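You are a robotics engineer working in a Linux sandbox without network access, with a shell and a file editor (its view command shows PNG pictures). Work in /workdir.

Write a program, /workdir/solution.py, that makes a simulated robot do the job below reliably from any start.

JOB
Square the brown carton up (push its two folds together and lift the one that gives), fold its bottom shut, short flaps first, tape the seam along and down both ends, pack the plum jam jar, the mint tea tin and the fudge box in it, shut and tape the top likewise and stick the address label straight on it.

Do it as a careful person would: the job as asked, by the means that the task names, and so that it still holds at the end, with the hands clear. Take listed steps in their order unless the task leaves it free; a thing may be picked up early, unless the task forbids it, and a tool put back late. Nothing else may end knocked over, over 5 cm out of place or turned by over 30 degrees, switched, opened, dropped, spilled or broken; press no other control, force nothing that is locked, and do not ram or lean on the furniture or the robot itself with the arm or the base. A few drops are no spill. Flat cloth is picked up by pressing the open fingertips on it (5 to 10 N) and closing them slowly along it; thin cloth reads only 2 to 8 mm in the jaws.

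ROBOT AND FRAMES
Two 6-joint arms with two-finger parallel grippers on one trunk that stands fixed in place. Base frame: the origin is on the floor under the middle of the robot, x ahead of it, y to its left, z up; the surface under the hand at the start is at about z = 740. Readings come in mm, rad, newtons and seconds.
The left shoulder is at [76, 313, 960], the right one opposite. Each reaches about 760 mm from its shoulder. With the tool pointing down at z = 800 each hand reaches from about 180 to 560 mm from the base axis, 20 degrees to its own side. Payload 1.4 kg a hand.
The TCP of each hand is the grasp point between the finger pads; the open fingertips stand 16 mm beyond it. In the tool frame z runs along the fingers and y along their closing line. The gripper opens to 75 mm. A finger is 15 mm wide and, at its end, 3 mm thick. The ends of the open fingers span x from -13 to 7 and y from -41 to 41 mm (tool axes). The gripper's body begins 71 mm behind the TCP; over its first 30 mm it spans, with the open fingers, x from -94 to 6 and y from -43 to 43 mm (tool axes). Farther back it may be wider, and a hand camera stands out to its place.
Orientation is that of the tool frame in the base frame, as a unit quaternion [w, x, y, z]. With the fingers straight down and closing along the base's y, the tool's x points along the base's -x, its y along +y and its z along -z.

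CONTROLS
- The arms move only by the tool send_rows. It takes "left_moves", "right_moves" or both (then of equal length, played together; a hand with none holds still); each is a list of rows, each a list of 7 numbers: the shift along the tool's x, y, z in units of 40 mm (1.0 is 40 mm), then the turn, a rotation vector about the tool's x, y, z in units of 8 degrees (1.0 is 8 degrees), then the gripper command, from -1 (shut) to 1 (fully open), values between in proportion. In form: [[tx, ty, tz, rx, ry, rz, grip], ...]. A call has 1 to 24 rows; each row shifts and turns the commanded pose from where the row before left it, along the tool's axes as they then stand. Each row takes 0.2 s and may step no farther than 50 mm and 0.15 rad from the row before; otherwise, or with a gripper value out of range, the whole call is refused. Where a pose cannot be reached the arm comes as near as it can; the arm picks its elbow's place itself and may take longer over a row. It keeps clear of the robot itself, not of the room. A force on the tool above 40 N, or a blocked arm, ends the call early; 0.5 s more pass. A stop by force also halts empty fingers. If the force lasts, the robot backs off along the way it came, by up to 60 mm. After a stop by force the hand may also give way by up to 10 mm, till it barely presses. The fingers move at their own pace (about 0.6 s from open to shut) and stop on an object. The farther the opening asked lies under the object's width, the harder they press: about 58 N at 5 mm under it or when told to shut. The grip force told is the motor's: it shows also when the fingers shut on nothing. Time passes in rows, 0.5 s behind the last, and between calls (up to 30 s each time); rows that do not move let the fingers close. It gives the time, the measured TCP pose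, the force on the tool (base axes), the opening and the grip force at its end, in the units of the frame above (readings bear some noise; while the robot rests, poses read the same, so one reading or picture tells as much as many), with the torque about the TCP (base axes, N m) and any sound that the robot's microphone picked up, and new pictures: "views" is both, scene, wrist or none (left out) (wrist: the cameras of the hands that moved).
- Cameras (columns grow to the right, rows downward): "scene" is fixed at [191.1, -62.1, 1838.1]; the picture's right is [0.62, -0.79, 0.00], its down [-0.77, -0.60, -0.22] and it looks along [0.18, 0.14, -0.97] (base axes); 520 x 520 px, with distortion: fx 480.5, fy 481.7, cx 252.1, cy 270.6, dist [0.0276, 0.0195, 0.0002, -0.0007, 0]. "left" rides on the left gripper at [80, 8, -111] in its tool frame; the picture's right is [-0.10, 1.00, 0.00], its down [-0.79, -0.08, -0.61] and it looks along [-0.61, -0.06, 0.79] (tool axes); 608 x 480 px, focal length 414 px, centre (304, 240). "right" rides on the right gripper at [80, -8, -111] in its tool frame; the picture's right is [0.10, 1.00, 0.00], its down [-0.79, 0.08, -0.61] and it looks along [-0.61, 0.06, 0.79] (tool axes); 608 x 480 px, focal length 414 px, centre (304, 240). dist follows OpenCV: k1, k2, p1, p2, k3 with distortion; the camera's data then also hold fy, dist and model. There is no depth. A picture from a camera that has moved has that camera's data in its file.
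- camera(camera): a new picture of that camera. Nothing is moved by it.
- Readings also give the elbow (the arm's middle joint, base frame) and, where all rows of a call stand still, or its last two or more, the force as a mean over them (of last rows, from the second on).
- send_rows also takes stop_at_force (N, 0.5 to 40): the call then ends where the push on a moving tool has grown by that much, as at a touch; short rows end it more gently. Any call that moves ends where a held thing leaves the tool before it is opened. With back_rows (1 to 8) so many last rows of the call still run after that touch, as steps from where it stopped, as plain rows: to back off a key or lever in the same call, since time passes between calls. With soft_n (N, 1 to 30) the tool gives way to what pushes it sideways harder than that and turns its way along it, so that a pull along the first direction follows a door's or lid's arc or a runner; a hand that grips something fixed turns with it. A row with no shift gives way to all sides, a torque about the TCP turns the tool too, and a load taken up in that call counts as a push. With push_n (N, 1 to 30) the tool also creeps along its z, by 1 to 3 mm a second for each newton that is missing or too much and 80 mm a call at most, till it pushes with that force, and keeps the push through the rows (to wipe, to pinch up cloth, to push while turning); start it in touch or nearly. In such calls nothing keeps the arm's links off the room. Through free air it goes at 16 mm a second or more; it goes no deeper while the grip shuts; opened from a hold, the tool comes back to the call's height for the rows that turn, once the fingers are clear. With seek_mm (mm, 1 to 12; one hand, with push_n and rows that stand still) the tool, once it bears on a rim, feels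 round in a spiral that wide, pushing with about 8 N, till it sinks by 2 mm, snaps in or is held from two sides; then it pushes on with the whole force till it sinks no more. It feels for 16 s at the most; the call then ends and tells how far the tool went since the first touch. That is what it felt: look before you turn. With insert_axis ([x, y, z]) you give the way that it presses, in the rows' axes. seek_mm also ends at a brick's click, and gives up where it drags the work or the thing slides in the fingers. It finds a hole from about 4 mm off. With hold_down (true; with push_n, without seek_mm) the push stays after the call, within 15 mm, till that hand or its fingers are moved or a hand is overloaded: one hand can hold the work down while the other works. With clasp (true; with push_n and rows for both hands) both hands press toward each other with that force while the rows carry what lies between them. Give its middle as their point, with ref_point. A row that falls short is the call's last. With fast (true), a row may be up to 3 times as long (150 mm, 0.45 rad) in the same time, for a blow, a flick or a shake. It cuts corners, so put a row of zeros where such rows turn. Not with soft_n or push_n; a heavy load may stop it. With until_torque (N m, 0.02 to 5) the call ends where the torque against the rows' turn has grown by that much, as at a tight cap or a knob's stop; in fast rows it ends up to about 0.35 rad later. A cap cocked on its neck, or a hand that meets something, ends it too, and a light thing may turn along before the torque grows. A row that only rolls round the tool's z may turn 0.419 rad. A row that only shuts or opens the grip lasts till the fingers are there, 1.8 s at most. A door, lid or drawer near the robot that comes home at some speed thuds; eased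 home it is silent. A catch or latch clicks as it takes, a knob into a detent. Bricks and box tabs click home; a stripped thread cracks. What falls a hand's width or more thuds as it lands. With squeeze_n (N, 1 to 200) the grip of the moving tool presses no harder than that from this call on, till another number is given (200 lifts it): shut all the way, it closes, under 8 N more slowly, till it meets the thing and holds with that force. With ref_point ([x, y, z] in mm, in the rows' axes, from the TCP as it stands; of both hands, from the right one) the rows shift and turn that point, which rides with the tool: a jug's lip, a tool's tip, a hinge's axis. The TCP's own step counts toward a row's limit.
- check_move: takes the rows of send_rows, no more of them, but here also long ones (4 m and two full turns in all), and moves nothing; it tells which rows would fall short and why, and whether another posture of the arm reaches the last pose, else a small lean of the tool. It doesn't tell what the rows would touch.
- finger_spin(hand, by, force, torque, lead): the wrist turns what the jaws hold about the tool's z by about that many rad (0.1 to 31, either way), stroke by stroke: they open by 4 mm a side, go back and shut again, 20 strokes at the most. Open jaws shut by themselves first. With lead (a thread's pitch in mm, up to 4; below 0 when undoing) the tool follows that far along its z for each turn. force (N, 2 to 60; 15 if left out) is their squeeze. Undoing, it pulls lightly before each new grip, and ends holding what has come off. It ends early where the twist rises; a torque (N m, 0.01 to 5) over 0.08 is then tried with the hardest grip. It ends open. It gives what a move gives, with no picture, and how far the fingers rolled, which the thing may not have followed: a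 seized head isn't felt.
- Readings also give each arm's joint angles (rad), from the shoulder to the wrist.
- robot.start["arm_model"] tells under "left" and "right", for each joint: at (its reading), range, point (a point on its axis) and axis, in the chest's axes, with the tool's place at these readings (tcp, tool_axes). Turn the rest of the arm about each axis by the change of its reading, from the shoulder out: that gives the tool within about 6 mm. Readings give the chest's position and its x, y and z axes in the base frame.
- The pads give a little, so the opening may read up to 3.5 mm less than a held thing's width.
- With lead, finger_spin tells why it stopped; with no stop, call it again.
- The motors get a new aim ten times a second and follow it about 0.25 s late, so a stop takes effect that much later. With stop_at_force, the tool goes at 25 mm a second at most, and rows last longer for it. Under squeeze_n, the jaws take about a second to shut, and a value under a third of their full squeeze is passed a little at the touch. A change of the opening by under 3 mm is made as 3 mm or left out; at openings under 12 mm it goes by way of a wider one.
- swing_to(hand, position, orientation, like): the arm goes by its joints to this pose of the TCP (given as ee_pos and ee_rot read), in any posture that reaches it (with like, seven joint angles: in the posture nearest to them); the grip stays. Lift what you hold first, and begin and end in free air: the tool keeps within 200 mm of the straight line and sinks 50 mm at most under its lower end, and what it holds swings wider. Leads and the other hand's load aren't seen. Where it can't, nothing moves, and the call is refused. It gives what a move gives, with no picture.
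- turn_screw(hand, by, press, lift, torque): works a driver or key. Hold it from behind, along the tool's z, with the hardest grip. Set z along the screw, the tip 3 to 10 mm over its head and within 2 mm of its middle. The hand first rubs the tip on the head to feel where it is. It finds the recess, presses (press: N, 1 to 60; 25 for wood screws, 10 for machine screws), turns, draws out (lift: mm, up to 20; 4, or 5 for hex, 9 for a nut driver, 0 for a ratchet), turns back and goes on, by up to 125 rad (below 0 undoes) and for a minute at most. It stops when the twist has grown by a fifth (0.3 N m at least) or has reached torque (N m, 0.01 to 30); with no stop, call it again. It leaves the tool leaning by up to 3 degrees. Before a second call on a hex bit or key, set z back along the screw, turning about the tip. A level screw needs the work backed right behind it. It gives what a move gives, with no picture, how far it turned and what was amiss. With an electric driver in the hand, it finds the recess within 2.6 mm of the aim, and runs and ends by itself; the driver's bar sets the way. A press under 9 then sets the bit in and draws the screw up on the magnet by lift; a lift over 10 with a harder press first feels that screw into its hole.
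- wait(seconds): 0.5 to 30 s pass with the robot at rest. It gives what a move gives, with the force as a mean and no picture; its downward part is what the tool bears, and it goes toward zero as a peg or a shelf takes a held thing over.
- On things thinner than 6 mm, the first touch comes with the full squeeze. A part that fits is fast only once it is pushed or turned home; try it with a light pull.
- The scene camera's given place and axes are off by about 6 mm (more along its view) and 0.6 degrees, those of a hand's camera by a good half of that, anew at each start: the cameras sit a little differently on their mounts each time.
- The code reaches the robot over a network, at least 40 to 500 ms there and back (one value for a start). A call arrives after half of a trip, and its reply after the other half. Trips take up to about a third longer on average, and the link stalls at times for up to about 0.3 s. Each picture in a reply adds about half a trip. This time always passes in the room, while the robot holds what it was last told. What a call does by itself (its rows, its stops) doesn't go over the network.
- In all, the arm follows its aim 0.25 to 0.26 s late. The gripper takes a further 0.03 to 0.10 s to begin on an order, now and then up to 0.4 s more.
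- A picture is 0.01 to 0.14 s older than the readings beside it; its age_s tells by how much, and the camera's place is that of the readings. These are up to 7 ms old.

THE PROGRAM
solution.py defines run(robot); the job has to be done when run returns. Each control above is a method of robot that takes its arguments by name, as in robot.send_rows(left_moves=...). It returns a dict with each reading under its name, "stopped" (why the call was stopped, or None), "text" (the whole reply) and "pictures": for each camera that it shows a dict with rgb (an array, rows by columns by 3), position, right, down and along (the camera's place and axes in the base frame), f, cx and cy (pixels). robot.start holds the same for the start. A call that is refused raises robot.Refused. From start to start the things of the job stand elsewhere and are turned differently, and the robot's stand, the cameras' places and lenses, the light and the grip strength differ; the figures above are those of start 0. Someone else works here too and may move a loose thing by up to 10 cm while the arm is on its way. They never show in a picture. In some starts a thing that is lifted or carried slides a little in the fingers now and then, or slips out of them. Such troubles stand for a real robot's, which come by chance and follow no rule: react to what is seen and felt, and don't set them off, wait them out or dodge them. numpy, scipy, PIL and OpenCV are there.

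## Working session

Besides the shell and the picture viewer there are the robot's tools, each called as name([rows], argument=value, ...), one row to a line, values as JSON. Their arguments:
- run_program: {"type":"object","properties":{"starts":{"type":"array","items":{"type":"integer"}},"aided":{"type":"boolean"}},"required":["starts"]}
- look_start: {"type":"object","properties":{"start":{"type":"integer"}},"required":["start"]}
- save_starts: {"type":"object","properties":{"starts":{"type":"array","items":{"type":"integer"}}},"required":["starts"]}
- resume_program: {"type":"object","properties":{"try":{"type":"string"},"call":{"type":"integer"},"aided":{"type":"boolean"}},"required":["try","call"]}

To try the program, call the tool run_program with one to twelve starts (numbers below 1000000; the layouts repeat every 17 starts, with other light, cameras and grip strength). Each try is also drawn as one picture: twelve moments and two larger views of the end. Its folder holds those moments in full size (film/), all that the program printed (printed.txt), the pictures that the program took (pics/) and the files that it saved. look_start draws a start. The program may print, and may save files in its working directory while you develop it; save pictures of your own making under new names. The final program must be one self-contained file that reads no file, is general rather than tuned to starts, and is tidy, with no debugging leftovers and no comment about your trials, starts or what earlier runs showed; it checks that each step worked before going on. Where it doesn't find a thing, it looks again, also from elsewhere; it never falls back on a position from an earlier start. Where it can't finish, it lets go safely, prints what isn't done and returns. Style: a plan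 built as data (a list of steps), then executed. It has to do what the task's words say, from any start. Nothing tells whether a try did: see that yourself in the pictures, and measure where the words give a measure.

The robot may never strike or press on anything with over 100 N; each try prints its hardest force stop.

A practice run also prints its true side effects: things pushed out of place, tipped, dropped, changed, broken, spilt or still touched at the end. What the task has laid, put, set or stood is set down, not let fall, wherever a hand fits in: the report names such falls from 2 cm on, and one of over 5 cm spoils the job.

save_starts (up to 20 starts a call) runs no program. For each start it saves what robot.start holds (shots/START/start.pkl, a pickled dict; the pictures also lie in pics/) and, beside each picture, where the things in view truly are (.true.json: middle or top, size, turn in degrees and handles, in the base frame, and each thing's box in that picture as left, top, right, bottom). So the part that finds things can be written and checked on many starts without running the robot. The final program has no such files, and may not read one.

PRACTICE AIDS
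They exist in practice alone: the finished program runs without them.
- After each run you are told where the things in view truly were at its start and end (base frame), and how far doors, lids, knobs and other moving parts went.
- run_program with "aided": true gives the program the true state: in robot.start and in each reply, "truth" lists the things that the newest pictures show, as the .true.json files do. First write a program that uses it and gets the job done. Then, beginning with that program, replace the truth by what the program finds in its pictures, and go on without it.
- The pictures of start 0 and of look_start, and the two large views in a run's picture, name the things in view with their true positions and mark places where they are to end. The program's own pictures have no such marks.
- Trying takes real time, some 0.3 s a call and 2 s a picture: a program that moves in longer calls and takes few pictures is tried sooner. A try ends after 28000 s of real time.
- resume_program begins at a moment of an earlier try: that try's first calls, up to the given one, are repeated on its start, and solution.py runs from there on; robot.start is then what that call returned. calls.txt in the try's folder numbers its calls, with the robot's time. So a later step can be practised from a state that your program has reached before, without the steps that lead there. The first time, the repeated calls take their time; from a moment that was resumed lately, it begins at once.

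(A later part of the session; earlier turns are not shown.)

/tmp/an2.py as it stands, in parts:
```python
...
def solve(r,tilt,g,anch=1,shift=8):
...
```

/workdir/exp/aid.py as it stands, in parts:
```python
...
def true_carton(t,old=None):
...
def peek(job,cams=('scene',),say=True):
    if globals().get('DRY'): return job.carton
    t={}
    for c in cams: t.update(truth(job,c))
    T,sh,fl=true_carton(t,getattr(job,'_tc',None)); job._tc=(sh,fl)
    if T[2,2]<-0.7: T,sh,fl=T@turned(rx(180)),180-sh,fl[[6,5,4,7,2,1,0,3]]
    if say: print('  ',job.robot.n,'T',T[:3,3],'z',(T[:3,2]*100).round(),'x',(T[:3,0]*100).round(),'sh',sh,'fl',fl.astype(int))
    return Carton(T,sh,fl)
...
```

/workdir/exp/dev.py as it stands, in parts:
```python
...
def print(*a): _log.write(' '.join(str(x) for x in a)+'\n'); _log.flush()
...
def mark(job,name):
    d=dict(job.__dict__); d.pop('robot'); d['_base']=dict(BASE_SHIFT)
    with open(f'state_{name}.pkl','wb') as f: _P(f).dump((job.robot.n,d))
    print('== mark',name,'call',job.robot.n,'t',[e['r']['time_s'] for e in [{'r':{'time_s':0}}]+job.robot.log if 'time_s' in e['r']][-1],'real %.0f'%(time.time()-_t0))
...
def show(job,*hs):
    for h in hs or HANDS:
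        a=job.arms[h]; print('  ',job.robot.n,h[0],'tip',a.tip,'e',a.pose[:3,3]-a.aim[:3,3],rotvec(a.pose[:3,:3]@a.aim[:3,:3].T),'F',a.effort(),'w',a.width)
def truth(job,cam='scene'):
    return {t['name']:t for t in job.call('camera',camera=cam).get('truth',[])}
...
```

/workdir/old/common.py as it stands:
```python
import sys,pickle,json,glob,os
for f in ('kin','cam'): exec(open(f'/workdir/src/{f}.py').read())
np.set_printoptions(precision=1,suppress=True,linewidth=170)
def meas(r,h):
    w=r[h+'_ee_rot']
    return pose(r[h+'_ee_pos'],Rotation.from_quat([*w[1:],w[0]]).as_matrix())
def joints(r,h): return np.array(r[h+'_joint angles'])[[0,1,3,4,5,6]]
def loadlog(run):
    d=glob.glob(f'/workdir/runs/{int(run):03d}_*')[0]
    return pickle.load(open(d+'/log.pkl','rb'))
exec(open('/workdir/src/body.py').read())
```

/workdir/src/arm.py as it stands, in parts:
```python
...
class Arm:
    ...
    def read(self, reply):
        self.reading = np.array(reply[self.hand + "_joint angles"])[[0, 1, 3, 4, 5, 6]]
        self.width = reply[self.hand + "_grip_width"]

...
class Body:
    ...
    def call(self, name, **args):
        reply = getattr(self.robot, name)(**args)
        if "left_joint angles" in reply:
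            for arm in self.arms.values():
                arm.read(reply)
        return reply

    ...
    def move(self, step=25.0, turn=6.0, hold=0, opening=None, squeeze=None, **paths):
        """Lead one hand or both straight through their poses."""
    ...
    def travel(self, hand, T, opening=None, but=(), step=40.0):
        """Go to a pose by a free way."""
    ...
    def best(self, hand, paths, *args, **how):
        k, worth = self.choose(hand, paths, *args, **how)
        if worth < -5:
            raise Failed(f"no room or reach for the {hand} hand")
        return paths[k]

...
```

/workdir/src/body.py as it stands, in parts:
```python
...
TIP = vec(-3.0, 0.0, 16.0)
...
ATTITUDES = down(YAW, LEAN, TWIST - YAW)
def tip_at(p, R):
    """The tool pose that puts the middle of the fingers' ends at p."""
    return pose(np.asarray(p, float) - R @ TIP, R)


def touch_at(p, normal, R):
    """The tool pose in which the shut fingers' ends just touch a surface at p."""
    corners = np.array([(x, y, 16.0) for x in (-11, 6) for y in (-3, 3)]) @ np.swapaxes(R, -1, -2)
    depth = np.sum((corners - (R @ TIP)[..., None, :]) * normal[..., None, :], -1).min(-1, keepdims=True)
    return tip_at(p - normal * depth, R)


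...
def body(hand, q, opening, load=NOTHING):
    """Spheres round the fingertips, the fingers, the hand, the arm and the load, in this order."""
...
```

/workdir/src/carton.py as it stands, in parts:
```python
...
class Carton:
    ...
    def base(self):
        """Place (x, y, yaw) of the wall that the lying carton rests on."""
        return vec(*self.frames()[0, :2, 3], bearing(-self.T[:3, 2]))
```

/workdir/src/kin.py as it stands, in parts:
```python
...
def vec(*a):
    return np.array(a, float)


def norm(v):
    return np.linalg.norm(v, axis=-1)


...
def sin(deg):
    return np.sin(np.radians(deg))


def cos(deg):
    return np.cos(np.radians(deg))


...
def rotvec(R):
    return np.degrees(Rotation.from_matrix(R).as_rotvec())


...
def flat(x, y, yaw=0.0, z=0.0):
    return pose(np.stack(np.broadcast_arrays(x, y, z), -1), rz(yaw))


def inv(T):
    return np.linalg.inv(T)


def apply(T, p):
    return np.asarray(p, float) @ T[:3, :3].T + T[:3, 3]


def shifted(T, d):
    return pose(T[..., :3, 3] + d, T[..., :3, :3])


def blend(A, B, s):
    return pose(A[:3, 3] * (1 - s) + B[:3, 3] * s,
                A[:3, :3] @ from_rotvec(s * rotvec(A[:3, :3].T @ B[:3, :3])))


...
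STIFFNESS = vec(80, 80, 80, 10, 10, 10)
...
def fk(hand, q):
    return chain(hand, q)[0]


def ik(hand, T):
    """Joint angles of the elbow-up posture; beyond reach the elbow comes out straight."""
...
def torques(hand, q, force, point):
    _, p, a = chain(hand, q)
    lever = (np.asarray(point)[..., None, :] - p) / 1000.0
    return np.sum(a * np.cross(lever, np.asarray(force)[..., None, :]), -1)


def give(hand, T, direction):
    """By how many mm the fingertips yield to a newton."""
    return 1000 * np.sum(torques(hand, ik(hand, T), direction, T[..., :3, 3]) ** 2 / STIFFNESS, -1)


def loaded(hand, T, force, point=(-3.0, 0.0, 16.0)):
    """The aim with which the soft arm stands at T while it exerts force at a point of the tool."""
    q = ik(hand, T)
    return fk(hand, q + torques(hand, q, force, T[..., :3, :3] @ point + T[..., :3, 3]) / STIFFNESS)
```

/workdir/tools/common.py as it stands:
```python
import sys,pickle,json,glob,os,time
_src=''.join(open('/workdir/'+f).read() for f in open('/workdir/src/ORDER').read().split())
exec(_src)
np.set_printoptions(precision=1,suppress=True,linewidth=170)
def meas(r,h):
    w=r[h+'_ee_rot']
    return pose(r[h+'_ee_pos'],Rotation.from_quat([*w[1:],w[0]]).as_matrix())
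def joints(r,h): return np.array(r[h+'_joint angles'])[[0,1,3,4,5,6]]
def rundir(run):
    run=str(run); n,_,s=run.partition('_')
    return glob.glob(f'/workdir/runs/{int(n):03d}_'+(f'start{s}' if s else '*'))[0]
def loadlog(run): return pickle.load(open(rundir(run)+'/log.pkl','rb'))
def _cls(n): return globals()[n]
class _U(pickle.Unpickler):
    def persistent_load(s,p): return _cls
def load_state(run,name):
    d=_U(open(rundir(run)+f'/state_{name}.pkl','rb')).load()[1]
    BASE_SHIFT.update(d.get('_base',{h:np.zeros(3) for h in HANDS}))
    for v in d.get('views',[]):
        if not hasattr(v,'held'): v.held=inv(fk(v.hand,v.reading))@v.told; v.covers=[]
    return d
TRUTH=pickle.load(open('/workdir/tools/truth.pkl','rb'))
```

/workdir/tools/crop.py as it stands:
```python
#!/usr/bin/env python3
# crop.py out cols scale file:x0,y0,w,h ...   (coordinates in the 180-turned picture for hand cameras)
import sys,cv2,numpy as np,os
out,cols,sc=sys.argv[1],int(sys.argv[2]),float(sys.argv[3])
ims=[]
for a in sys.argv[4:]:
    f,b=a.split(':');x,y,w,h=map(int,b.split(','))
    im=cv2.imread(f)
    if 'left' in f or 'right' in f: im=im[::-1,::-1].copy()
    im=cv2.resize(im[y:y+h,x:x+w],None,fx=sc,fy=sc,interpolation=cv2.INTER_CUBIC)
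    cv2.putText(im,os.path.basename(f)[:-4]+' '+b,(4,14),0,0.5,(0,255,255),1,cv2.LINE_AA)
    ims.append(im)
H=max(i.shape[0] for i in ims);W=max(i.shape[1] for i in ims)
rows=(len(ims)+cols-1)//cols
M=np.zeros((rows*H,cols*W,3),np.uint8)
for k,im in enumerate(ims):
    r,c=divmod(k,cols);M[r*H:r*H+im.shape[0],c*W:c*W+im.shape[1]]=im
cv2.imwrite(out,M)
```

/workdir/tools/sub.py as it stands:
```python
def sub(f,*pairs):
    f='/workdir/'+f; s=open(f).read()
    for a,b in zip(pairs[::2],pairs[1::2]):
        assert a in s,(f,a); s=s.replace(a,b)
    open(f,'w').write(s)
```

resume_program(try="019_start10", call=66, aided=true)

```text
start 10: the program ran to its end; ended at 114 s after 9 calls; force stops 1, the hardest at 40 N; side effects: none; picture: runs/020_start10/film.png
truly, at the start (base frame, mm): brown carton middle [449.0, 54.0, 742.0], turned -93.0 degrees; plum jam jar middle [568.0, 406.0, 778.0], turned -66.0 degrees; brown carton inside top [404.0, 57.0, 818.0], turned -93.0 degrees; mint tea tin middle [611.0, 310.0, 779.0], turned -66.0 degrees; fudge box middle [513.0, 320.0, 764.0], turned -64.0 degrees; address label middle [485.0, -311.0, 815.0], turned -96.0 degrees; brown carton back bottom flap middle [352.0, -91.0, 751.0], turned to 0.0 degrees (shut 90.0, open 0.0); brown carton back wall middle [441.0, -95.0, 751.0], turned to 178.0 degrees (shut 90.0, open 0.0); brown carton front bottom flap middle [360.0, 59.0, 742.0], turned to 0.0 degrees (shut 90.0, open 0.0); brown carton left bottom flap middle [366.0, 94.0, 748.0], turned to 0.0 degrees (shut 90.0, open 0.0); brown carton left wall middle [451.0, 89.0, 748.0], turned to 2.0 degrees (shut 90.0, open 0.0); brown carton back top flap middle [530.0, -100.0, 751.0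], turned to 0.0 degrees (shut 90.0, open 0.0); brown carton front top flap middle [538.0, 50.0, 742.0], turned to 0.0 degrees (shut 90.0, open 0.0); brown carton left top flap middle [536.0, 85.0, 748.0], turned to 0.0 degrees (shut 90.0, open 0.0); label feeder middle [511.0, -314.0, 777.0], turned -96.0 degrees
truly, at the end (base frame, mm): brown carton middle [437.0, 84.0, 742.0], turned -91.0 degrees; plum jam jar middle [568.0, 406.0, 778.0], turned -66.0 degrees; brown carton inside top [392.0, 85.0, 818.0], turned -91.0 degrees; mint tea tin middle [611.0, 310.0, 779.0], turned -66.0 degrees; fudge box middle [513.0, 320.0, 764.0], turned -64.0 degrees; address label middle [485.0, -311.0, 815.0], turned -96.0 degrees; brown carton left wall middle [438.0, 119.0, 748.0], turned to 2.0 degrees (shut 90.0, open 0.0); brown carton right wall middle [432.0, -101.0, 744.0], turned to 2.0 degrees (shut 90.0, open 0.0); brown carton left bottom flap middle [353.0, 121.0, 748.0], turned to 0.0 degrees (shut 90.0, open 0.0); brown carton right bottom flap middle [347.0, -99.0, 744.0], turned to -0.0 degrees (shut 90.0, open 0.0); brown carton left top flap middle [522.0, 117.0, 748.0], turned to 0.0 degrees (shut 90.0, open 0.0); brown carton back wall middle [433.0, -66.0, 751.0], turned to 178.0 degrees (shut 90.0, open 0.0); brown carton front bottom flap middle [348.0, 86.0, 742.0], turned to 0.0 degrees (shut 90.0, open 0.0); label feeder middle [511.0, -314.0, 777.0], turned -96.0 degrees; brown carton back bottom flap middle [344.0, -64.0, 751.0], turned to 0.0 degrees (shut 90.0, open 0.0); brown carton front top flap middle [525.0, 82.0, 742.0], turned to 0.0 degrees (shut 90.0, open 0.0)
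truly, parts that move: brown carton back bottom flap turns from 90 (shut) to 0 (open) degrees: 0 at the start, 0 to 0 on the way, 0 at the end; brown carton back wall turns from 90 (shut) to 0 (open) degrees: 178 at the start, 178 to 178 on the way, 178 at the end; brown carton front bottom flap turns from 90 (shut) to 0 (open) degrees: 0 at the start, 0 to 0 on the way, 0 at the end; brown carton left bottom flap turns from 90 (shut) to 0 (open) degrees: 0 at the start, 0 to 0 on the way, 0 at the end; brown carton left wall turns from 90 (shut) to 0 (open) degrees: 2 at the start, 2 to 2 on the way, 2 at the end; brown carton back top flap turns from 90 (shut) to 0 (open) degrees: 0 at the start, 0 to 0 on the way, 0 at the end; brown carton front top flap turns from 90 (shut) to 0 (open) degrees: 0 at the start, 0 to 0 on the way, 0 at the end; brown carton left top flap turns from 90 (shut) to 0 (open) degrees: 0 at the start, 0 to 0 on the way, 0 at the end
```

```bash
cd /workdir && cat $(tools/last)/out.txt
```

```text
   69 l tip [437.5 155.2 749.5] e [ 25.4 -21.9  17.2] [-4.  -5.4  0.4] F [-1.6  2.7 -6. ] w 0.0
   69 r tip [ 432.5 -151.3  754.7] e [ 15.4 -11.4  20.5] [-2.6 -2.6  0.2] F [-0.9  2.8 -9. ] w 0.0
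   71 T [435.1  -1.5 746.4] z [-100.    1.   -0.] x [  -1. -100.   -0.] sh 2.0 fl [0 0 0 0 0 0 0 0]
[436.2  73.4  -0.8]
== mark slid call 71 t 103.2 real 83
# left [ 38.3 -66.3 -64.3] [-80.3  10.5 -58.7] 3.6506375938742206 [ -1.2  40.4 123.2 -13.5  47.8  -9.5]
# right [ 66.3  38.3 -64.3] [-73.2  15.5 -66.3] 3.9407572824722785 [  6.1  33.8 148.7 -49.9  71.9  14.1]
   74 l tip [435.5 197.4 745.4] e [ 6.3 -1.  12.9] [-1.9 -1.4 -0.2] F [ 2.1 -2.7 -6.1] w 0.0
   74 r tip [ 427.8 -199.   746.8] e [ 9.7  3.2 16.3] [ 1.9 -3.4  0.2] F [  5.5   3.4 -10.3] w 0.0
  STOP 75 stopped in row 7 (right hand): the force on the tool passed its limit at 40 N (the readings are from after the stop); the commanded pose is now the me
Traceback (most recent call last):
  File "solution.py", line 972, in run
    try: main(job)
         ~~~~^^^^^
  File "solution.py", line 1048, in main
    go(5,0); go(9,0)
    ~~^^^^^
  File "solution.py", line 1046, in go
    job.move(step=6,hold=1,left=loaded('left',L,-f*n-(3+f/3)*Z),right=loaded('right',shifted(R,up*Z),f*n-Z*(2 if up==0 else -f*up/370)))
    ~~~~~~~~^^^^^^^^^^^^^^^^^^^^^^^^^^^^^^^^^^^^^^^^^^^^^^^^^^^^^^^^^^^^^^^^^^^^^^^^^^^^^^^^^^^^^^^^^^^^^^^^^^^^^^^^^^^^^^^^^^^^^^^^^^^^
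  File "solution.py", line 530, in move
    raise Failed(reply["stopped"])
<run_path>.Failed: stopped in row 7 (right hand): the force on the tool passed its limit at 40 N (the readings are from after the stop); the commanded pose is now the measured one
```

```bash
cd /workdir && python3 - <<'E'
exec(open('/workdir/tools/common.py').read())
for e in loadlog(20)[-3:]:
    r=e['r']; print(e['n'],r['time_s'],r['right_contact_force'],r['right_moment'],r['right_ee_pos'],np.degrees(joints(r,'right')),r['right_elbow'], r['left_contact_force'])
print(r['text'][:600])
E
ls runs/020_start10/film; python3 tools/crop.py /tmp/o.png 1 1 runs/020_start10/film.png:0,0,3000,3000 2>/dev/null; python3 -c "
import cv2;im=cv2.imread('/workdir/runs/020_start10/film.png');print(im.shape)"
```

```text
73 109.0 [4.0, 0.8, -2.3] [-0.1, 0.08, -0.04] [419.5, -206.0, 800.5] [  5.3  20.1 148.7 -39.3  71.8  12.2] [170.1, -290.0, 1208.0] [2.8, 0.1, -1.2]
74 111.6 [-7.3, -6.0, 17.2] [-0.05, 0.21, -0.02] [415.5, -203.0, 760.2] [  5.6  31.9 149.8 -52.7  71.8  13.7] [219.0, -283.9, 1184.0] [-5.9, 2.0, 10.4]
75 113.5 [0.9, -0.7, 0.9] [0.05, -0.02, 0.05] [416.9, -195.4, 764.3] [  6.3  31.8 149.7 -53.5  70.9  14.6] [218.1, -282.0, 1184.1] [-0.5, 0.6, 0.0]
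time_s: 113.5
left_ee_pos: [432.2, 204.5, 746.2]
left_ee_rot: [0.246, 0.147, 0.9, -0.328]
left_contact_force: [-0.5, 0.6, 0.0]
left_moment: [0.09, -0.07, 0.04]
left_grip_width: 0.0
left_grip_force: 39.3
left_joint angles: [-0.03, 0.695, 0.0, 2.145, -0.155, 0.834, -0.173]
left_elbow: [249.0, 304.9, 1163.0]
right_ee_pos: [416.9, -195.4, 764.3]
right_ee_rot: [0.398, -0.009, 0.889, 0.225]
right_contact_force: [0.9, -0.7, 0.9]
right_moment: [0.05, -0.02, 0.05]
right_grip_width: 0.0
right_grip_force: 0.0
right_joint angles: [0.11, 0.555, 0.0, 2.613, -0.934, 1.237, 0.255]
right_elbow: [218.1, -282.0,
00_0s.png
01_13s.png
02_18s.png
03_31s.png
04_43s.png
05_55s.png
06_63s.png
07_74s.png
08_89s.png
09_103s.png
10_103s.png
11_114s.png
(1000, 1280, 3)
```

View /workdir/runs/020_start10/film.png

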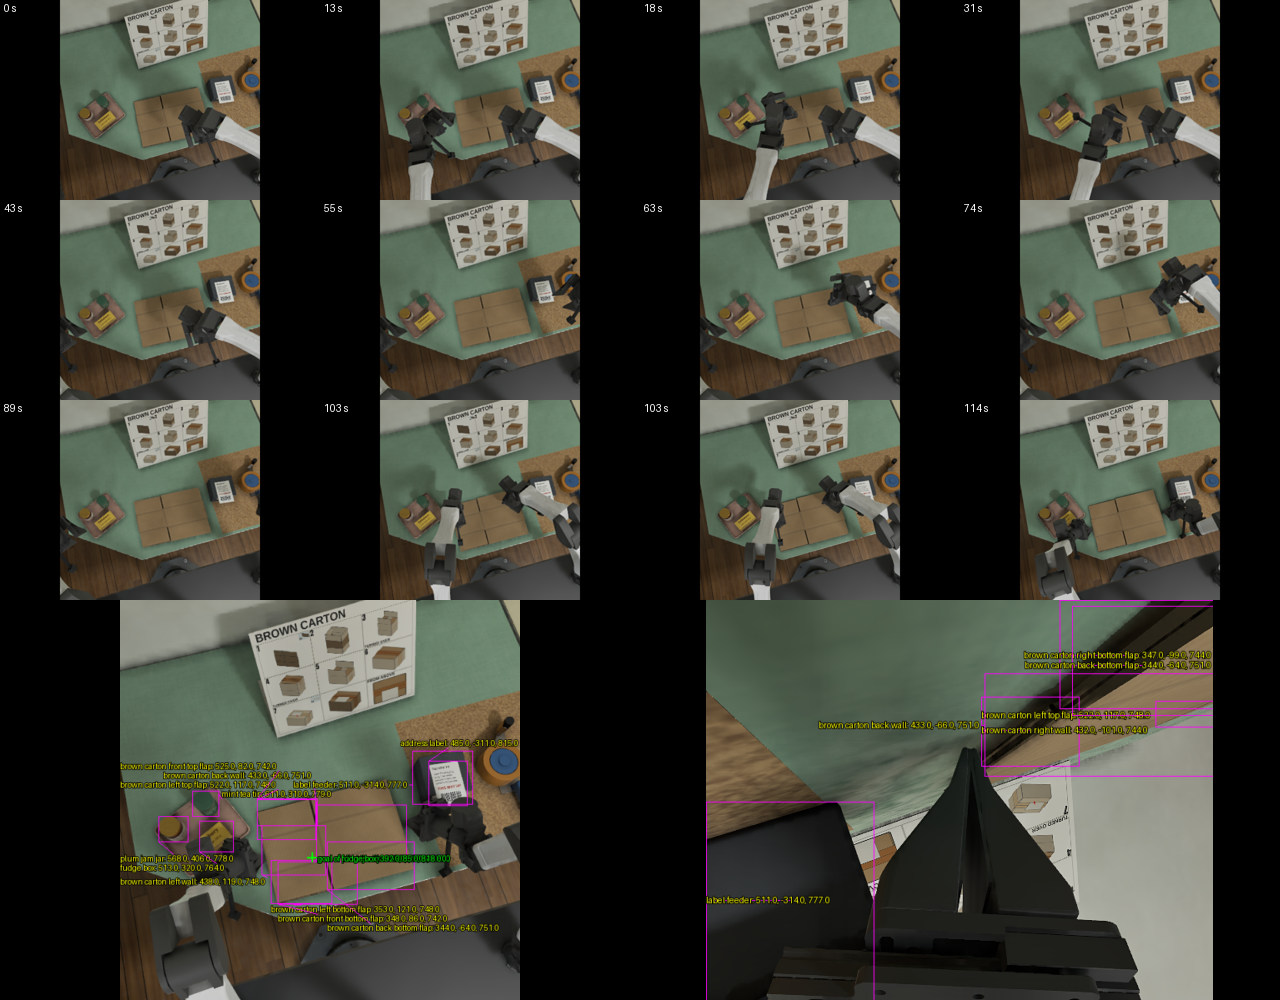

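```bash
cd /workdir && python3 - <<'E'
exec(open('/workdir/tools/common.py').read())
d=load_state(20,'slid'); a=d['arms']['right']; L=loadlog(20); h='right'
q=joints(L[-2]['r'],h)+a.offset; T=fk(h,q); p=apply(T,TIP)
J=np.array([torques(h,q,f,p) for f in np.eye(3)])
C=1000*J@np.diag(1/STIFFNESS)@J.T; print(np.linalg.eigh(C)); print(np.linalg.inv(C).round(2).tolist())
c=d['carton']; F=flat(*c.base()); n=F[:3,1]
k=np.argmin(norm(ATTITUDES[:,:,2]-vec(.663,.383,-.643))+norm(ATTITUDES[:,:,0]-vec(-.732,.155,-.663)))
R=touch_at(apply(F,(0,-260,743)),n,ATTITUDES[k]); A=loaded(h,R,5*n-2*Z); print(apply(A,TIP),apply(R,TIP),p,np.degrees(ik(h,A)),np.degrees(q))
print(np.linalg.solve(C,apply(A,TIP)-p))
E
grep -n "^7[3-5]" runs/020_start10/calls.txt | cut -c1-300
```

```text
EighResult(eigenvalues=array([ 0.4,  5.1, 10.8]), eigenvectors=array([[ 0.6, -0.2, -0.8],
       [ 0.4,  0.9, -0. ],
       [-0.7,  0.3, -0.6]]))
[[0.78, 0.43, -0.92], [0.43, 0.48, -0.58], [-0.92, -0.58, 1.33]]
[ 419.5 -163.3  742.1] [ 432.5 -182.6  743. ] [ 427.8 -199.   746.8] [ 10.7  34.4 148.3 -49.6  70.2  17.3] [  5.7  32.5 149.8 -49.8  71.3  14.6]
[ 13.3  16.5 -19.4]
73:73 109.0 s send_rows
74:74 111.6 s send_rows
75:75 113.5 s send_rows
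```

```bash
cd /workdir && python3 - <<'E'
exec(open('/workdir/tools/sub.py').read())
sub('src/body.py','''    corners = np.array([(x, y, 16.0) for x in (-11, 6) for y in (-3, 3)]) @ np.swapaxes(R, -1, -2)
    depth = np.sum((corners - (R @ TIP)[..., None, :]) * normal[..., None, :], -1).min(-1, keepdims=True)
    return tip_at(p - normal * depth, R)
''','''    return tip_at(p + normal * overhang(normal, R), R)
''','''def touch_at(''','''def overhang(normal, R):
    """How far the corners of the shut fingers' ends stand out against a surface's normal."""
    return np.sum(np.abs(np.sum(R * normal[..., None], -2)) * vec(9, 3, 0), -1, keepdims=True)


def touch_at(''')
E
cat > exp/q2.py <<'E'
RESUME=('20','slid')
def main(job):
    c=job.carton
    F=flat(*c.base()); n=F[:3,1]; P={}; A=job.arms
    for h,y,s in (('left',110,1),('right',-260,-1)):
        away=-s*ATTITUDES[:,:,2]@n; R=ATTITUDES[:,None]
        p=apply(F,[(0,y+s*7,790),(0,y+s*7,740)])+Z*overhang(Z,R); Q=touch_at(p,s*n,R); g=give(h,Q[:,1],n)
        P[h]=job.best(h,Q,0,g/2+4*np.abs(away-0.6)+3*np.abs(ATTITUDES[:,:,0]@n),want=8,but=('arm','carton'),touching=('table',))
        print('#',h,P[h][0,:3,2]*100,P[h][0,:3,0]*100,give(h,P[h][1],n),np.degrees(ik(h,P[h][1])),apply(P[h][1],TIP))
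        job.travel(h,P[h][0],0)
    job.move(step=8,hold=1,**{h:[P[h][1],loaded(h,P[h][1],-3*Z)] for h in P}); show(job)
    L=A['left'].pose; R=A['right'].pose
    job.move(hold=1,left=loaded('left',L,-8*Z),right=shifted(R,2*Z)); show(job)
    R=shifted(R,2*Z+15*n)
    job.move(step=5,hold=1,right=[R,loaded('right',R,4*n)]); show(job); peek(job)
    mark(job,'touch')
    R=A['right'].pose
    def go(f,up):
        job.move(step=6,hold=1,left=loaded('left',A['left'].pose,-f*n*0.8-8*Z),right=loaded('right',shifted(R,up*Z),f*n+Z*f*up/370))
        show(job); return peek(job).shear
    for f,up in ((8,0),(9,8),(9,16),(10,25),(12,25),(14,25),(16,25),(18,25),(20,25),(22,25)):
        if go(f,up)>20: break
    job.call('camera',camera='left');job.call('camera',camera='right')
E
tools/b exp/q2.py 10
```

```text
resume 020_start10 call 71
# left [ 38.3 -66.3 -64.3] [-80.3  10.5 -58.7] 3.6475802328130755 [ -1.1  39.7 123.3 -12.9  47.9  -9.3] [438.  193.5 746.8]
# right [ 66.3  38.3 -64.3] [-73.2  15.5 -66.3] 3.9435580060697384 [  6.3  32.5 148.8 -48.9  72.1  14.2] [ 432.2 -197.5  747.1]
```

resume_program(try="020_start10", call=71, aided=true)

```text
start 10: the program ran to its end; ended at 130 s after 28 calls; force stops 0; side effects: pk carton right is still touched; pk carton left is still touched; picture: runs/021_start10/film.png
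truly, at the start (base frame, mm): brown carton middle [449.0, 54.0, 742.0], turned -93.0 degrees; plum jam jar middle [568.0, 406.0, 778.0], turned -66.0 degrees; brown carton inside top [404.0, 57.0, 818.0], turned -93.0 degrees; mint tea tin middle [611.0, 310.0, 779.0], turned -66.0 degrees; fudge box middle [513.0, 320.0, 764.0], turned -64.0 degrees; address label middle [485.0, -311.0, 815.0], turned -96.0 degrees; brown carton back bottom flap middle [352.0, -91.0, 751.0], turned to 0.0 degrees (shut 90.0, open 0.0); brown carton back wall middle [441.0, -95.0, 751.0], turned to 178.0 degrees (shut 90.0, open 0.0); brown carton front bottom flap middle [360.0, 59.0, 742.0], turned to 0.0 degrees (shut 90.0, open 0.0); brown carton left bottom flap middle [366.0, 94.0, 748.0], turned to 0.0 degrees (shut 90.0, open 0.0); brown carton left wall middle [451.0, 89.0, 748.0], turned to 2.0 degrees (shut 90.0, open 0.0); brown carton back top flap middle [530.0, -100.0, 751.0], turned to 0.0 degrees (shut 90.0, open 0.0); brown carton front top flap middle [538.0, 50.0, 742.0], turned to 0.0 degrees (shut 90.0, open 0.0); brown carton left top flap middle [536.0, 85.0, 748.0], turned to 0.0 degrees (shut 90.0, open 0.0); label feeder middle [511.0, -314.0, 777.0], turned -96.0 degrees
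truly, at the end (base frame, mm): brown carton middle [445.0, 85.0, 756.0], turned -87.0 degrees; plum jam jar middle [568.0, 406.0, 778.0], turned -66.0 degrees; brown carton inside top [400.0, 93.0, 832.0], turned -87.0 degrees; mint tea tin middle [611.0, 310.0, 779.0], turned -66.0 degrees; fudge box middle [513.0, 320.0, 764.0], turned -64.0 degrees; address label middle [485.0, -311.0, 815.0], turned -96.0 degrees; brown carton left wall middle [444.0, 120.0, 758.0], turned to 2.0 degrees (shut 90.0, open 0.0); brown carton right wall middle [454.0, -98.0, 783.0], turned to 2.0 degrees (shut 90.0, open 0.0); brown carton right bottom flap middle [369.0, -102.0, 783.0], turned to -0.0 degrees (shut 90.0, open 0.0); brown carton left bottom flap middle [359.0, 116.0, 758.0], turned to 0.0 degrees (shut 90.0, open 0.0); brown carton back wall middle [452.0, -62.0, 785.0], turned to 178.0 degrees (shut 90.0, open 0.0); brown carton left top flap middle [528.0, 125.0, 758.0], turned to 0.0 degrees (shut 90.0, open 0.0); brown carton right top flap middle [539.0, -94.0, 783.0], turned to -0.0 degrees (shut 90.0, open 0.0); brown carton back bottom flap middle [364.0, -67.0, 785.0], turned to 0.0 degrees (shut 90.0, open 0.0); brown carton front bottom flap middle [357.0, 81.0, 756.0], turned to 0.0 degrees (shut 90.0, open 0.0); brown carton front top flap middle [534.0, 89.0, 756.0], turned to 0.0 degrees (shut 90.0, open 0.0)
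truly, parts that move: brown carton back bottom flap turns from 90 (shut) to 0 (open) degrees: 0 at the start, 0 to 0 on the way, 0 at the end; brown carton back wall turns from 90 (shut) to 0 (open) degrees: 178 at the start, 178 to 178 on the way, 178 at the end; brown carton front bottom flap turns from 90 (shut) to 0 (open) degrees: 0 at the start, 0 to 0 on the way, 0 at the end; brown carton left bottom flap turns from 90 (shut) to 0 (open) degrees: 0 at the start, 0 to 0 on the way, 0 at the end; brown carton left wall turns from 90 (shut) to 0 (open) degrees: 2 at the start, 2 to 2 on the way, 2 at the end; brown carton back top flap turns from 90 (shut) to 0 (open) degrees: 0 at the start, 0 to 0 on the way, 0 at the end; brown carton front top flap turns from 90 (shut) to 0 (open) degrees: 0 at the start, 0 to 0 on the way, 0 at the end; brown carton left top flap turns from 90 (shut) to 0 (open) degrees: 0 at the start, 0 to 0 on the way, 0 at the end
```

```bash
cd /workdir && cat $(tools/last)/out.txt
```

```text
# left [ 38.3 -66.3 -64.3] [-80.3  10.5 -58.7] 3.6475802328130755 [ -1.1  39.7 123.3 -12.9  47.9  -9.3] [438.  193.5 746.8]
# right [ 66.3  38.3 -64.3] [-73.2  15.5 -66.3] 3.9435580060697384 [  6.3  32.5 148.8 -48.9  72.1  14.2] [ 432.2 -197.5  747.1]
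   74 l tip [435.5 194.3 746.3] e [ 6.5 -3.2 10.2] [-1.7 -1.7 -0.6] F [ 0.8 -0.8 -3.7] w 0.0
   74 r tip [ 428.  -197.5  747.3] e [10.   3.8 12.7] [ 1.8 -3.1  0.4] F [ 3.4  2.  -7.6] w 0.0
   75 l tip [435.6 195.7 745.7] e [24.2 -9.5 26.2] [-4.2 -5.8 -1.2] F [ 0.1 -0.4 -8.1] w 0.0
   75 r tip [ 428.4 -197.   749.6] e [0.4 0.4 0.2] [ 0.3 -0.3  0.2] F [ 0.6  0.4 -1.4] w 0.0
   76 l tip [435.8 195.3 746.1] e [24.5 -9.9 26.6] [-4.3 -5.9 -1.3] F [ 0.1 -0.4 -8.3] w 0.0
   76 r tip [ 429.4 -176.8  752.8] e [  3.7 -11.3  -3. ] [-2.1 -0.2 -2.4] F [-0.5  2.6  0.2] w 0.0
   77 T [435.8   7.6 746.5] z [-100.    2.   -0.] x [  -2. -100.    0.] sh 2.0 fl [0 0 0 0 0 0 0 0]
== mark touch call 77 t 115.3 real 24
   78 l tip [434.2 191.9 746.7] e [31.4  9.6 19. ] [-0.1 -6.6  1.5] F [-0.2 -5.5 -7.9] w 0.0
   78 r tip [ 431.6 -175.3  754.1] e [  8.9 -30.9 -12.1] [-5.9  0.3 -6.5] F [-0.7  7.2  1.1] w 0.0
   79 T [437.1   8.1 747.3] z [-100.    1.   -0.] x [  -1. -100.    0.] sh 2.0 fl [0 0 0 0 0 0 0 0]
   80 l tip [434.3 191.1 746.9] e [33.6 14.3 17.5] [ 0.9 -6.9  2.3] F [-0.3 -6.8 -7.7] w 0.0
   80 r tip [ 431.8 -174.2  760.5] e [  9.6 -34.  -16.4] [-6.6  0.6 -7.1] F [-2.2  7.   3. ] w 0.0
   81 T [437.2   8.3 750. ] z [-100.    1.   -0.] x [  -1. -100.    2.] sh 2.0 fl [0 0 0 0 0 0 0 0]
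   82 l tip [434.9 191.  747.2] e [34.  15.  17.6] [ 0.9 -7.   2.4] F [-0.2 -7.1 -8.1] w 0.0
   82 r tip [ 433.8 -173.8  769.9] e [ 10.9 -33.9 -16. ] [-6.6  0.5 -7.2] F [-2.5  6.8  3.4] w 0.0
   83 T [438.    8.4 754.8] z [-100.    1.    0.] x [  -1. -100.    4.] sh 2.0 fl [0 0 0 0 0 0 0 0]
   84 l tip [437.  191.6 747.1] e [36.8 18.5 16.1] [ 1.5 -7.5  3. ] F [-0.4 -8.1 -8.4] w 0.0
   84 r tip [ 436.8 -172.7  783.2] e [ 14.  -37.1 -15.2] [-7.1 -0.  -8.1] F [-2.3  7.9  2.7] w 0.0
   85 T [439.5   8.9 760.7] z [-100.   -0.    0.] x [   0. -100.    8.] sh 2.0 fl [0 0 0 0 0 0 0 0]
   86 l tip [439.3 191.3 747.1] e [39.9 23.4 14.2] [ 2.7 -8.1  3.6] F [-0.7 -9.2 -8. ] w 0.0
   86 r tip [ 438.7 -172.   785.3] e [ 18.1 -44.2 -17.5] [-8.3 -0.2 -9.9] F [-2.4  9.8  2.6] w 0.0
   87 T [440.8   9.3 761.8] z [-100.   -1.    0.] x [   1. -100.    8.] sh 2.0 fl [0 0 0 0 0 0 0 0]
   88 l tip [439.4 191.3 746.6] e [40.9 29.3 11.8] [ 4.  -7.9  4.5] F [ -0.3 -11.1  -8. ] w 0.0
   88 r tip [ 440.6 -171.2  787. ] e [ 22.5 -51.  -20.3] [ -9.6  -0.5 -11.7] F [-3.2 11.2  3.4] w 0.0
   89 T [441.5   9.5 762.9] z [-100.   -1.    0.] x [   1. -100.    9.] sh 2.0 fl [0 0 0 0 0 0 0 0]
   90 l tip [441.1 191.  747.6] e [45.2 34.5 10.8] [ 5.1 -8.7  5.3] F [ -0.4 -12.7  -8.1] w 0.0
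   90 r tip [ 444.1 -170.3  790.8] e [ 28.6 -57.5 -21.2] [-10.6  -1.4 -13.5] F [-3.9 12.8  3.3] w 0.0
   91 T [443.2  10.  764.4] z [-100.   -2.    0.] x [   2. -100.    9.] sh 2.0 fl [0 0 0 0 0 0 0 0]
   92 l tip [441.  190.8 747.7] e [46.5 39.9  7.8] [ 6.3 -8.8  6.2] F [ -0.3 -14.3  -8.1] w 0.0
   92 r tip [ 445.3 -168.7  793.2] e [ 32.9 -63.3 -23.4] [-11.8  -1.8 -15.2] F [-4.5 14.1  3.8] w 0.0
   93 T [444.   10.2 765.3] z [-100.   -2.    0.] x [  2. -99.  10.] sh 2.0 fl [0 0 0 0 0 0 0 0]
   94 l tip [440.9 190.7 747.4] e [49.5 45.1  4.9] [ 7.5 -9.   7.2] F [ -0.3 -16.   -8. ] w 0.0
   94 r tip [ 448.5 -167.8  797.1] e [ 39.3 -69.4 -24.2] [-12.8  -2.4 -17. ] F [-4.8 15.9  3.8] w 0.0
   95 T [446.   10.7 767.6] z [-100.   -3.    0.] x [  3. -99.  11.] sh 2.0 fl [0 0 0 0 0 0 0 0]
   96 l tip [442.7 189.9 748.4] e [54.2 49.4  3.4] [  8.7 -10.    7.8] F [ -0.7 -17.   -7.5] w 0.0
   96 r tip [ 453.8 -165.7  803.5] e [ 48.  -74.1 -22.7] [-13.4  -3.8 -19. ] F [-6.6 16.6  4.4] w 0.0
   97 T [448.8  11.2 770.3] z [-100.   -5.    0.] x [  5. -99.  13.] sh 2.0 fl [0 0 0 0 0 0 0 0]
```

```bash
cd /workdir && cat runs/009_start10/out.txt | cut -c1-200 | tail -22; ls runs/009_start10/pics/*.png | xargs -n1 basename | tr '\n' ' '; ls runs/021_start10/pics/*t.png | xargs -n1 basename | tr '\n' ' '
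```

```text
     A C[448.0, 53.0, 743.0] y-94.0 t0 bbf=0 btf=0 bw=178 fbf=0 lbf=0 ltf=0 lw=2 rbf=0 rw=2
10 go r t20 p [ 416.7 -202.5  772.8] e [ -8.8 -23.9 -13.9] [-4.1  2.  -2.8] F [-0.1 -4.4 -2.6] w 0.0  
     A C[447.0, 54.0, 744.0] y-94.0 t1 bbf=0 btf=0 bw=178 fbf=0 lbf=0 ltf=0 lw=2 rbf=0 rw=2
11 go r t22 p [ 416.8 -202.2  781.3] e [ -8.8 -25.2 -13.4] [-4.3  1.9 -2.7] F [ 0.  -5.3 -2.8] w 0.0  
     A C[447.0, 54.0, 747.0] y-94.0 t3 bbf=0 btf=0 bw=178 fbf=0 lbf=0 ltf=0 lw=2 rbf=0 rw=2
12 go r t24 p [ 421.1 -199.2  814.6] e [ -4.6 -22.9 -11.7] [-4.   1.3 -2.7] F [-1.  -4.6 -2.6] w 0.0  
     A C[448.0, 54.0, 757.0] y-93.0 t8 bbf=0 btf=0 bw=178 fbf=0 lbf=0 ltf=0 lw=2 rbf=0 rw=2
13 go r t26 p [ 423.9 -188.6  851.2] e [ -3.3 -42.1 -14.3] [-7.9  1.4 -5. ] F [ 0.1 -9.9  0. ] w 0.0  
     A C[449.0, 57.0, 767.0] y-93.0 t13 bbf=0 btf=0 bw=178 fbf=0 ftf=0 lbf=0 ltf=0 lw=2 rbf=0 rw=2
14 go r t29 p [ 434.5 -172.4  886. ] e [  4.4 -80.6  -8.7] [-14.9  -0.2  -9.5] F [ -1.5 -16.3   4.2] w 0.0  
     A C[453.0, 60.0, 778.0] y-91.0 t19 bbf=0 btf=0 bw=178 fbf=0 ftf=0 lbf=0 ltf=0 lw=2 rbf=0 rw=2
15 go r t31 p [ 450.8 -159.2  906.5] e [  18.  -118.6    6.8] [-21.2  -3.5 -13.7] F [ -1.5 -24.1   8.2] w 0.0  
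     A C[458.0, 63.0, 784.0] y-88.0 t23 bbf=0 btf=0 bw=177 fbf=0 ftf=0 lbf=0 ltf=0 lw=2 rbf=0 rw=2
16 go r t33 p [441.2 -26.1 895.1] e [  6.4 -24.3   2.4] [-4.3 -1.9 -3.1] F [-1.7 -4.8  0.4] w 0.0  
     A C[458.0, 42.0, 744.0] y-88.0 t1 bbf=0 btf=0 bw=72 fbf=1 ftf=0 lbf=0 ltf=0 lw=107 rbf=0 rtf=0 rw=107
17 go r t35 p [440.5 -42.3 892.4] e [  5.7 -10.5  -0.3] [-1.9 -0.6 -2.1] F [ 3.   0.4 -0.2] w 0.0  
     A C[458.0, 41.0, 742.0] y-87.0 t0 bbf=0 btf=0 bw=78 fbf=1 ftf=0 lbf=0 ltf=0 lw=101 rbf=0 rtf=0 rw=101
18 go r t37 p [432.4 -75.1 889.2] e [-2.4 -3.3 -3.5] [-0.9  0.6 -0.7] F [2.2 2.3 0.4] w 0.0  
     A C[452.0, 36.0, 742.0] y-89.0 t0 bbf=0 btf=0 bw=89 fbf=1 lbf=0 ltf=0 lw=90 rbf=0 rtf=0 rw=90
19 go r t39 p [ 433.1 -104.6  888.7] e [-1.7 -2.8 -4. ] [-0.8  0.9 -0.6] F [ 4.2  1.9 -0.2] w 0.0  
     A C[452.0, 35.0, 742.0] y-89.0 t0 bbf=0 btf=0 bw=100 fbf=1 ftf=0 lbf=0 ltf=0 lw=79 rbf=0 rtf=0 rw=79
     A C[452.0, 35.0, 742.0] y-90.0 t0 bbf=0 btf=0 bw=100 fbf=1 ftf=0 lbf=0 ltf=0 lw=79 rbf=0 rtf=0 rw=79
008_left.png 008_right.png 008_scene.png 009_left.png 009_right.png 010_right.png 011_right.png 013_right.png 014_right.png 015_scene.png 016_scene.png 017_scene.png 018_scene.png 019_scene.png 020_scene.png 021_scene.png 022_scene.png 025_scene.png 119_left.png 120_right.png 
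```

```bash
cd /workdir && cat > exp/q3.py <<'E'
RESUME=('21','touch')
def fine(job):
    if globals().get('DRY'): return 0
    t=truth(job); T,sh,fl=true_carton(t); g=lambda *a:np.mean([apply(inv(T),t[n]['centre'])[1] for n in t if n.startswith('brown carton '+a[0]) or n==a[-1]])
    print('      sh',sh,'gap %.1f'%(g('back')-g('front','brown carton')),'tilt %.0f'%np.degrees(np.arcsin(T[2,0])),'T',T[:3,3]); return sh
def main(job):
    c=job.carton; F=flat(*c.base()); n=F[:3,1]; A=job.arms
    R=A['right'].pose; B=apply(R,TIP); a=B+370*n; a[2]=B[2]
    def path(g): return a-370*cos(g)*n+370*sin(g)*Z, cos(g)*n-sin(g)*Z
    p,d=path(24); Q=tip_at(p,ATTITUDES[:,None]); gv=give('right',Q[:,0],d)
    E,=job.best('right',Q,0,gv+norm(rotvec(ATTITUDES@R[:3,:3].T))/100,but=('arm','carton'))
    print('#',E[:3,2]*100,E[:3,0]*100,give('right',E,d),np.degrees(ik('right',E)))
    def at(f,g):
        p,d=path(g); return loaded('right',tip_at(p,blend(R,E,min(1,g/24))[:3,:3]),f*d)
    job.move(step=8,left=loaded('left',A['left'].pose,-5*n-8*Z),right=at(7,0))
    job.move(step=10,right=[at(7,g) for g in range(2,25,2)],hold=1); show(job); fine(job)
    mark(job,'up')
    for f in range(10,38,3):
        job.move(step=6,hold=1,left=loaded('left',A['left'].pose,-f*n*0.6-8*Z),right=at(f,24)); show(job)
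        if fine(job)>20: break
        if f==16: job.call('camera',camera='left');job.call('camera',camera='right')
E
tools/b exp/q3.py 10
```

```text
resume 021_start10 call 77
# [ 22.4  83.7 -50. ] [-96.7  12.5 -22.4] 1.6529138710606528 [  0.2  21.4 116.1  18.1  33.3  13.4]
```

resume_program(try="021_start10", call=77, aided=true)

```text
start 10: the program ran to its end; ended at 138 s after 26 calls; force stops 0; side effects: pk carton right is still touched; pk carton left is still touched; picture: runs/022_start10/film.png
truly, at the start (base frame, mm): brown carton middle [449.0, 54.0, 742.0], turned -93.0 degrees; plum jam jar middle [568.0, 406.0, 778.0], turned -66.0 degrees; brown carton inside top [404.0, 57.0, 818.0], turned -93.0 degrees; mint tea tin middle [611.0, 310.0, 779.0], turned -66.0 degrees; fudge box middle [513.0, 320.0, 764.0], turned -64.0 degrees; address label middle [485.0, -311.0, 815.0], turned -96.0 degrees; brown carton back bottom flap middle [352.0, -91.0, 751.0], turned to 0.0 degrees (shut 90.0, open 0.0); brown carton back wall middle [441.0, -95.0, 751.0], turned to 178.0 degrees (shut 90.0, open 0.0); brown carton front bottom flap middle [360.0, 59.0, 742.0], turned to 0.0 degrees (shut 90.0, open 0.0); brown carton left bottom flap middle [366.0, 94.0, 748.0], turned to 0.0 degrees (shut 90.0, open 0.0); brown carton left wall middle [451.0, 89.0, 748.0], turned to 2.0 degrees (shut 90.0, open 0.0); brown carton back top flap middle [530.0, -100.0, 751.0], turned to 0.0 degrees (shut 90.0, open 0.0); brown carton front top flap middle [538.0, 50.0, 742.0], turned to 0.0 degrees (shut 90.0, open 0.0); brown carton left top flap middle [536.0, 85.0, 748.0], turned to 0.0 degrees (shut 90.0, open 0.0); label feeder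 middle [511.0, -314.0, 777.0], turned -96.0 degrees
truly, at the end (base frame, mm): brown carton middle [419.0, 35.0, 809.0], turned -91.0 degrees; plum jam jar middle [568.0, 406.0, 778.0], turned -66.0 degrees; brown carton inside top [375.0, 84.0, 870.0], turned -91.0 degrees; mint tea tin middle [611.0, 310.0, 779.0], turned -66.0 degrees; fudge box middle [513.0, 320.0, 764.0], turned -64.0 degrees; address label middle [485.0, -311.0, 815.0], turned -96.0 degrees; brown carton right wall middle [416.0, -108.0, 926.0], turned to 2.1 degrees (shut 90.0, open 0.0); brown carton right bottom flap middle [331.0, -107.0, 926.0], turned to -0.0 degrees (shut 90.0, open 0.0); brown carton back wall middle [417.0, -77.0, 910.0], turned to 178.0 degrees (shut 90.0, open 0.0); brown carton back bottom flap middle [328.0, -75.0, 910.0], turned to 0.0 degrees (shut 90.0, open 0.0); brown carton left wall middle [419.0, 67.0, 793.0], turned to 2.1 degrees (shut 90.0, open 0.0); brown carton left bottom flap middle [334.0, 69.0, 793.0], turned to 0.0 degrees (shut 90.0, open 0.0); brown carton right top flap middle [501.0, -110.0, 926.0], turned to -0.0 degrees (shut 90.0, open 0.0); brown carton front bottom flap middle [330.0, 37.0, 809.0], turned to 0.0 degrees (shut 90.0, open 0.0); brown carton back top flap middle [505.0, -78.0, 910.0], turned to 0.0 degrees (shut 90.0, open 0.0); brown carton left top flap middle [504.0, 65.0, 793.0], turned to 0.0 degrees (shut 90.0, open 0.0)
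truly, parts that move: brown carton back bottom flap turns from 90 (shut) to 0 (open) degrees: 0 at the start, 0 to 0 on the way, 0 at the end; brown carton back wall turns from 90 (shut) to 0 (open) degrees: 178 at the start, 178 to 178 on the way, 178 at the end; brown carton front bottom flap turns from 90 (shut) to 0 (open) degrees: 0 at the start, 0 to 0 on the way, 0 at the end; brown carton left bottom flap turns from 90 (shut) to 0 (open) degrees: 0 at the start, 0 to 0 on the way, 0 at the end; brown carton left wall turns from 90 (shut) to 0 (open) degrees: 2 at the start, 2 to 2.1 on the way, 2.1 at the end; brown carton back top flap turns from 90 (shut) to 0 (open) degrees: 0 at the start, 0 to 0 on the way, 0 at the end; brown carton front top flap turns from 90 (shut) to 0 (open) degrees: 0 at the start, 0 to 0 on the way, 0 at the end; brown carton left top flap turns from 90 (shut) to 0 (open) degrees: 0 at the start, 0 to 0 on the way, 0 at the end
```

```bash
cd /workdir && cat $(tools/last)/out.txt
```

```text
# [ 22.4  83.7 -50. ] [-96.7  12.5 -22.4] 1.6529138710606528 [  0.2  21.4 116.1  18.1  33.3  13.4]
   80 l tip [434.5 191.9 746.9] e [29.7  4.6 20.9] [-1.5 -6.5  0.7] F [-0.1 -4.4 -8.6] w 0.0
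   80 r tip [ 422.3 -137.3  896.8] e [ 2.6 -3.8 -2.8] [-0.7 -0.  -0.6] F [ 0.   1.7 -0.1] w 0.0
      sh 2.0 gap 9.0 tilt 25 T [434.   24.9 823.6]
== mark up call 81 t 122.9 real 25
   82 l tip [434.4 191.7 747. ] e [31.6 10.7 19.2] [ 0.  -6.7  1.6] F [-0.1 -6.  -8.1] w 0.0
   82 r tip [ 417.7 -131.6  895.7] e [ 2.5 -3.  -2.5] [-0.6 -0.1 -0.4] F [0.2 1.5 0.1] w 0.0
      sh 2.0 gap 9.5 tilt 25 T [432.9  25.4 824.6]
   84 l tip [434.5 191.4 747.1] e [34.4 16.8 16.6] [ 1.3 -7.   2.6] F [-0.1 -7.8 -8.1] w 0.0
   84 r tip [ 413.9 -126.3  895.5] e [ 3.3 -2.4 -1.3] [-0.7 -0.3 -0.5] F [-0.1  1.   0.3] w 0.0
      sh 2.0 gap 9.8 tilt 26 T [432.   26.4 826.2]
   86 l tip [433.5 190.1 747.3] e [36.1 22.1 14.1] [ 2.3 -7.2  3.3] F [-0.  -9.6 -8.5] w 0.0
   86 r tip [ 409.5 -122.2  894.2] e [ 3.6 -2.9 -1.3] [-0.6 -0.2 -0.6] F [ 0.   1.5 -0.1] w 0.0
      sh 2.0 gap 9.9 tilt 26 T [430.7  25.9 827.9]
   90 l tip [425.8 180.4 747.2] e [32.3 19.7 10.9] [ 2.3 -6.4  3. ] F [-0.6 -8.5 -6.6] w 0.0
   90 r tip [ 403.8 -116.4  892.2] e [ 2.7 -1.6 -1.9] [-0.6 -0.1 -0.3] F [-0.   0.6  0.4] w 0.0
      sh 2.0 gap 9.9 tilt 28 T [428.8  18.6 832.9]
   92 l tip [411.3 162.  747.9] e [26.1 14.3  8.1] [ 1.6 -5.1  2.6] F [-1.2 -6.7 -5. ] w 0.0
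   92 r tip [ 396.9 -112.2  889.2] e [ 0.5 -1.8 -3.6] [-0.8  0.6 -0.6] F [-0.   0.6  0.5] w 0.0
      sh 2.0 gap 10.3 tilt 31 T [424.7   4.7 841.2]
   94 l tip [389.2 140.3 747.3] e [16.2 11.4  3. ] [ 1.2 -3.1  1.9] F [-0.8 -6.3 -3.8] w 0.0
   94 r tip [ 395.3 -108.6  891.1] e [ 3.6 -2.7 -0.8] [ 0.4 -0.  -0.9] F [-1.1  1.7 -1.6] w 0.0
      sh 2.1 gap 10.1 tilt 34 T [422.4 -11.1 849.2]
   96 l tip [381.9 133.2 748.1] e [24.6 23.5  1.3] [ 2.8 -3.3  4.4] F [ -0.3 -14.2  -7.2] w 0.0
   96 r tip [ 387.6 -104.6  900.6] e [ 1.  -3.3  9.3] [ 3.2  1.3 -0.7] F [ 0.2  5.6 -5.6] w 0.0
      sh 2.1 gap 9.7 tilt 35 T [420.5 -14.9 852.6]
   98 l tip [377.6 128.5 747.6] e [26.8 27.6 -2.4] [ 3.8 -3.6  5.1] F [ -0.6 -16.4  -7.1] w 0.0
   98 r tip [ 384.5 -102.3  908.4] e [ 2.6 -5.3 17.8] [ 4.8  1.3 -1. ] F [ 0.4  8.9 -8.3] w 0.0
      sh 2.1 gap 9.2 tilt 37 T [419.1 -17.4 855.6]
   100 l tip [378.  124.9 748.1] e [31.5 31.1 -4. ] [ 4.7 -4.2  6. ] F [ -1.1 -18.2  -7.1] w 0.0
   100 r tip [ 380.8 -100.3  912.3] e [ 3.8 -7.4 22.5] [ 5.8  1.9 -1.4] F [ 0.5 11.8 -9.9] w 0.0
      sh 2.1 gap 9.9 tilt 37 T [418.3 -19.2 857.6]
   102 l tip [380.5 121.7 748.6] e [35.4 34.6 -6.3] [ 5.3 -4.5  6.7] F [ -1.  -20.3  -7.3] w 0.0
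   102 r tip [379.  -98.6 917.3] e [ 6.9 -9.7 28.3] [ 6.9  1.7 -1.9] F [  0.1  14.5 -11.6] w 0.0
      sh 2.1 gap 10.3 tilt 38 T [417.6 -20.5 859.7]
```

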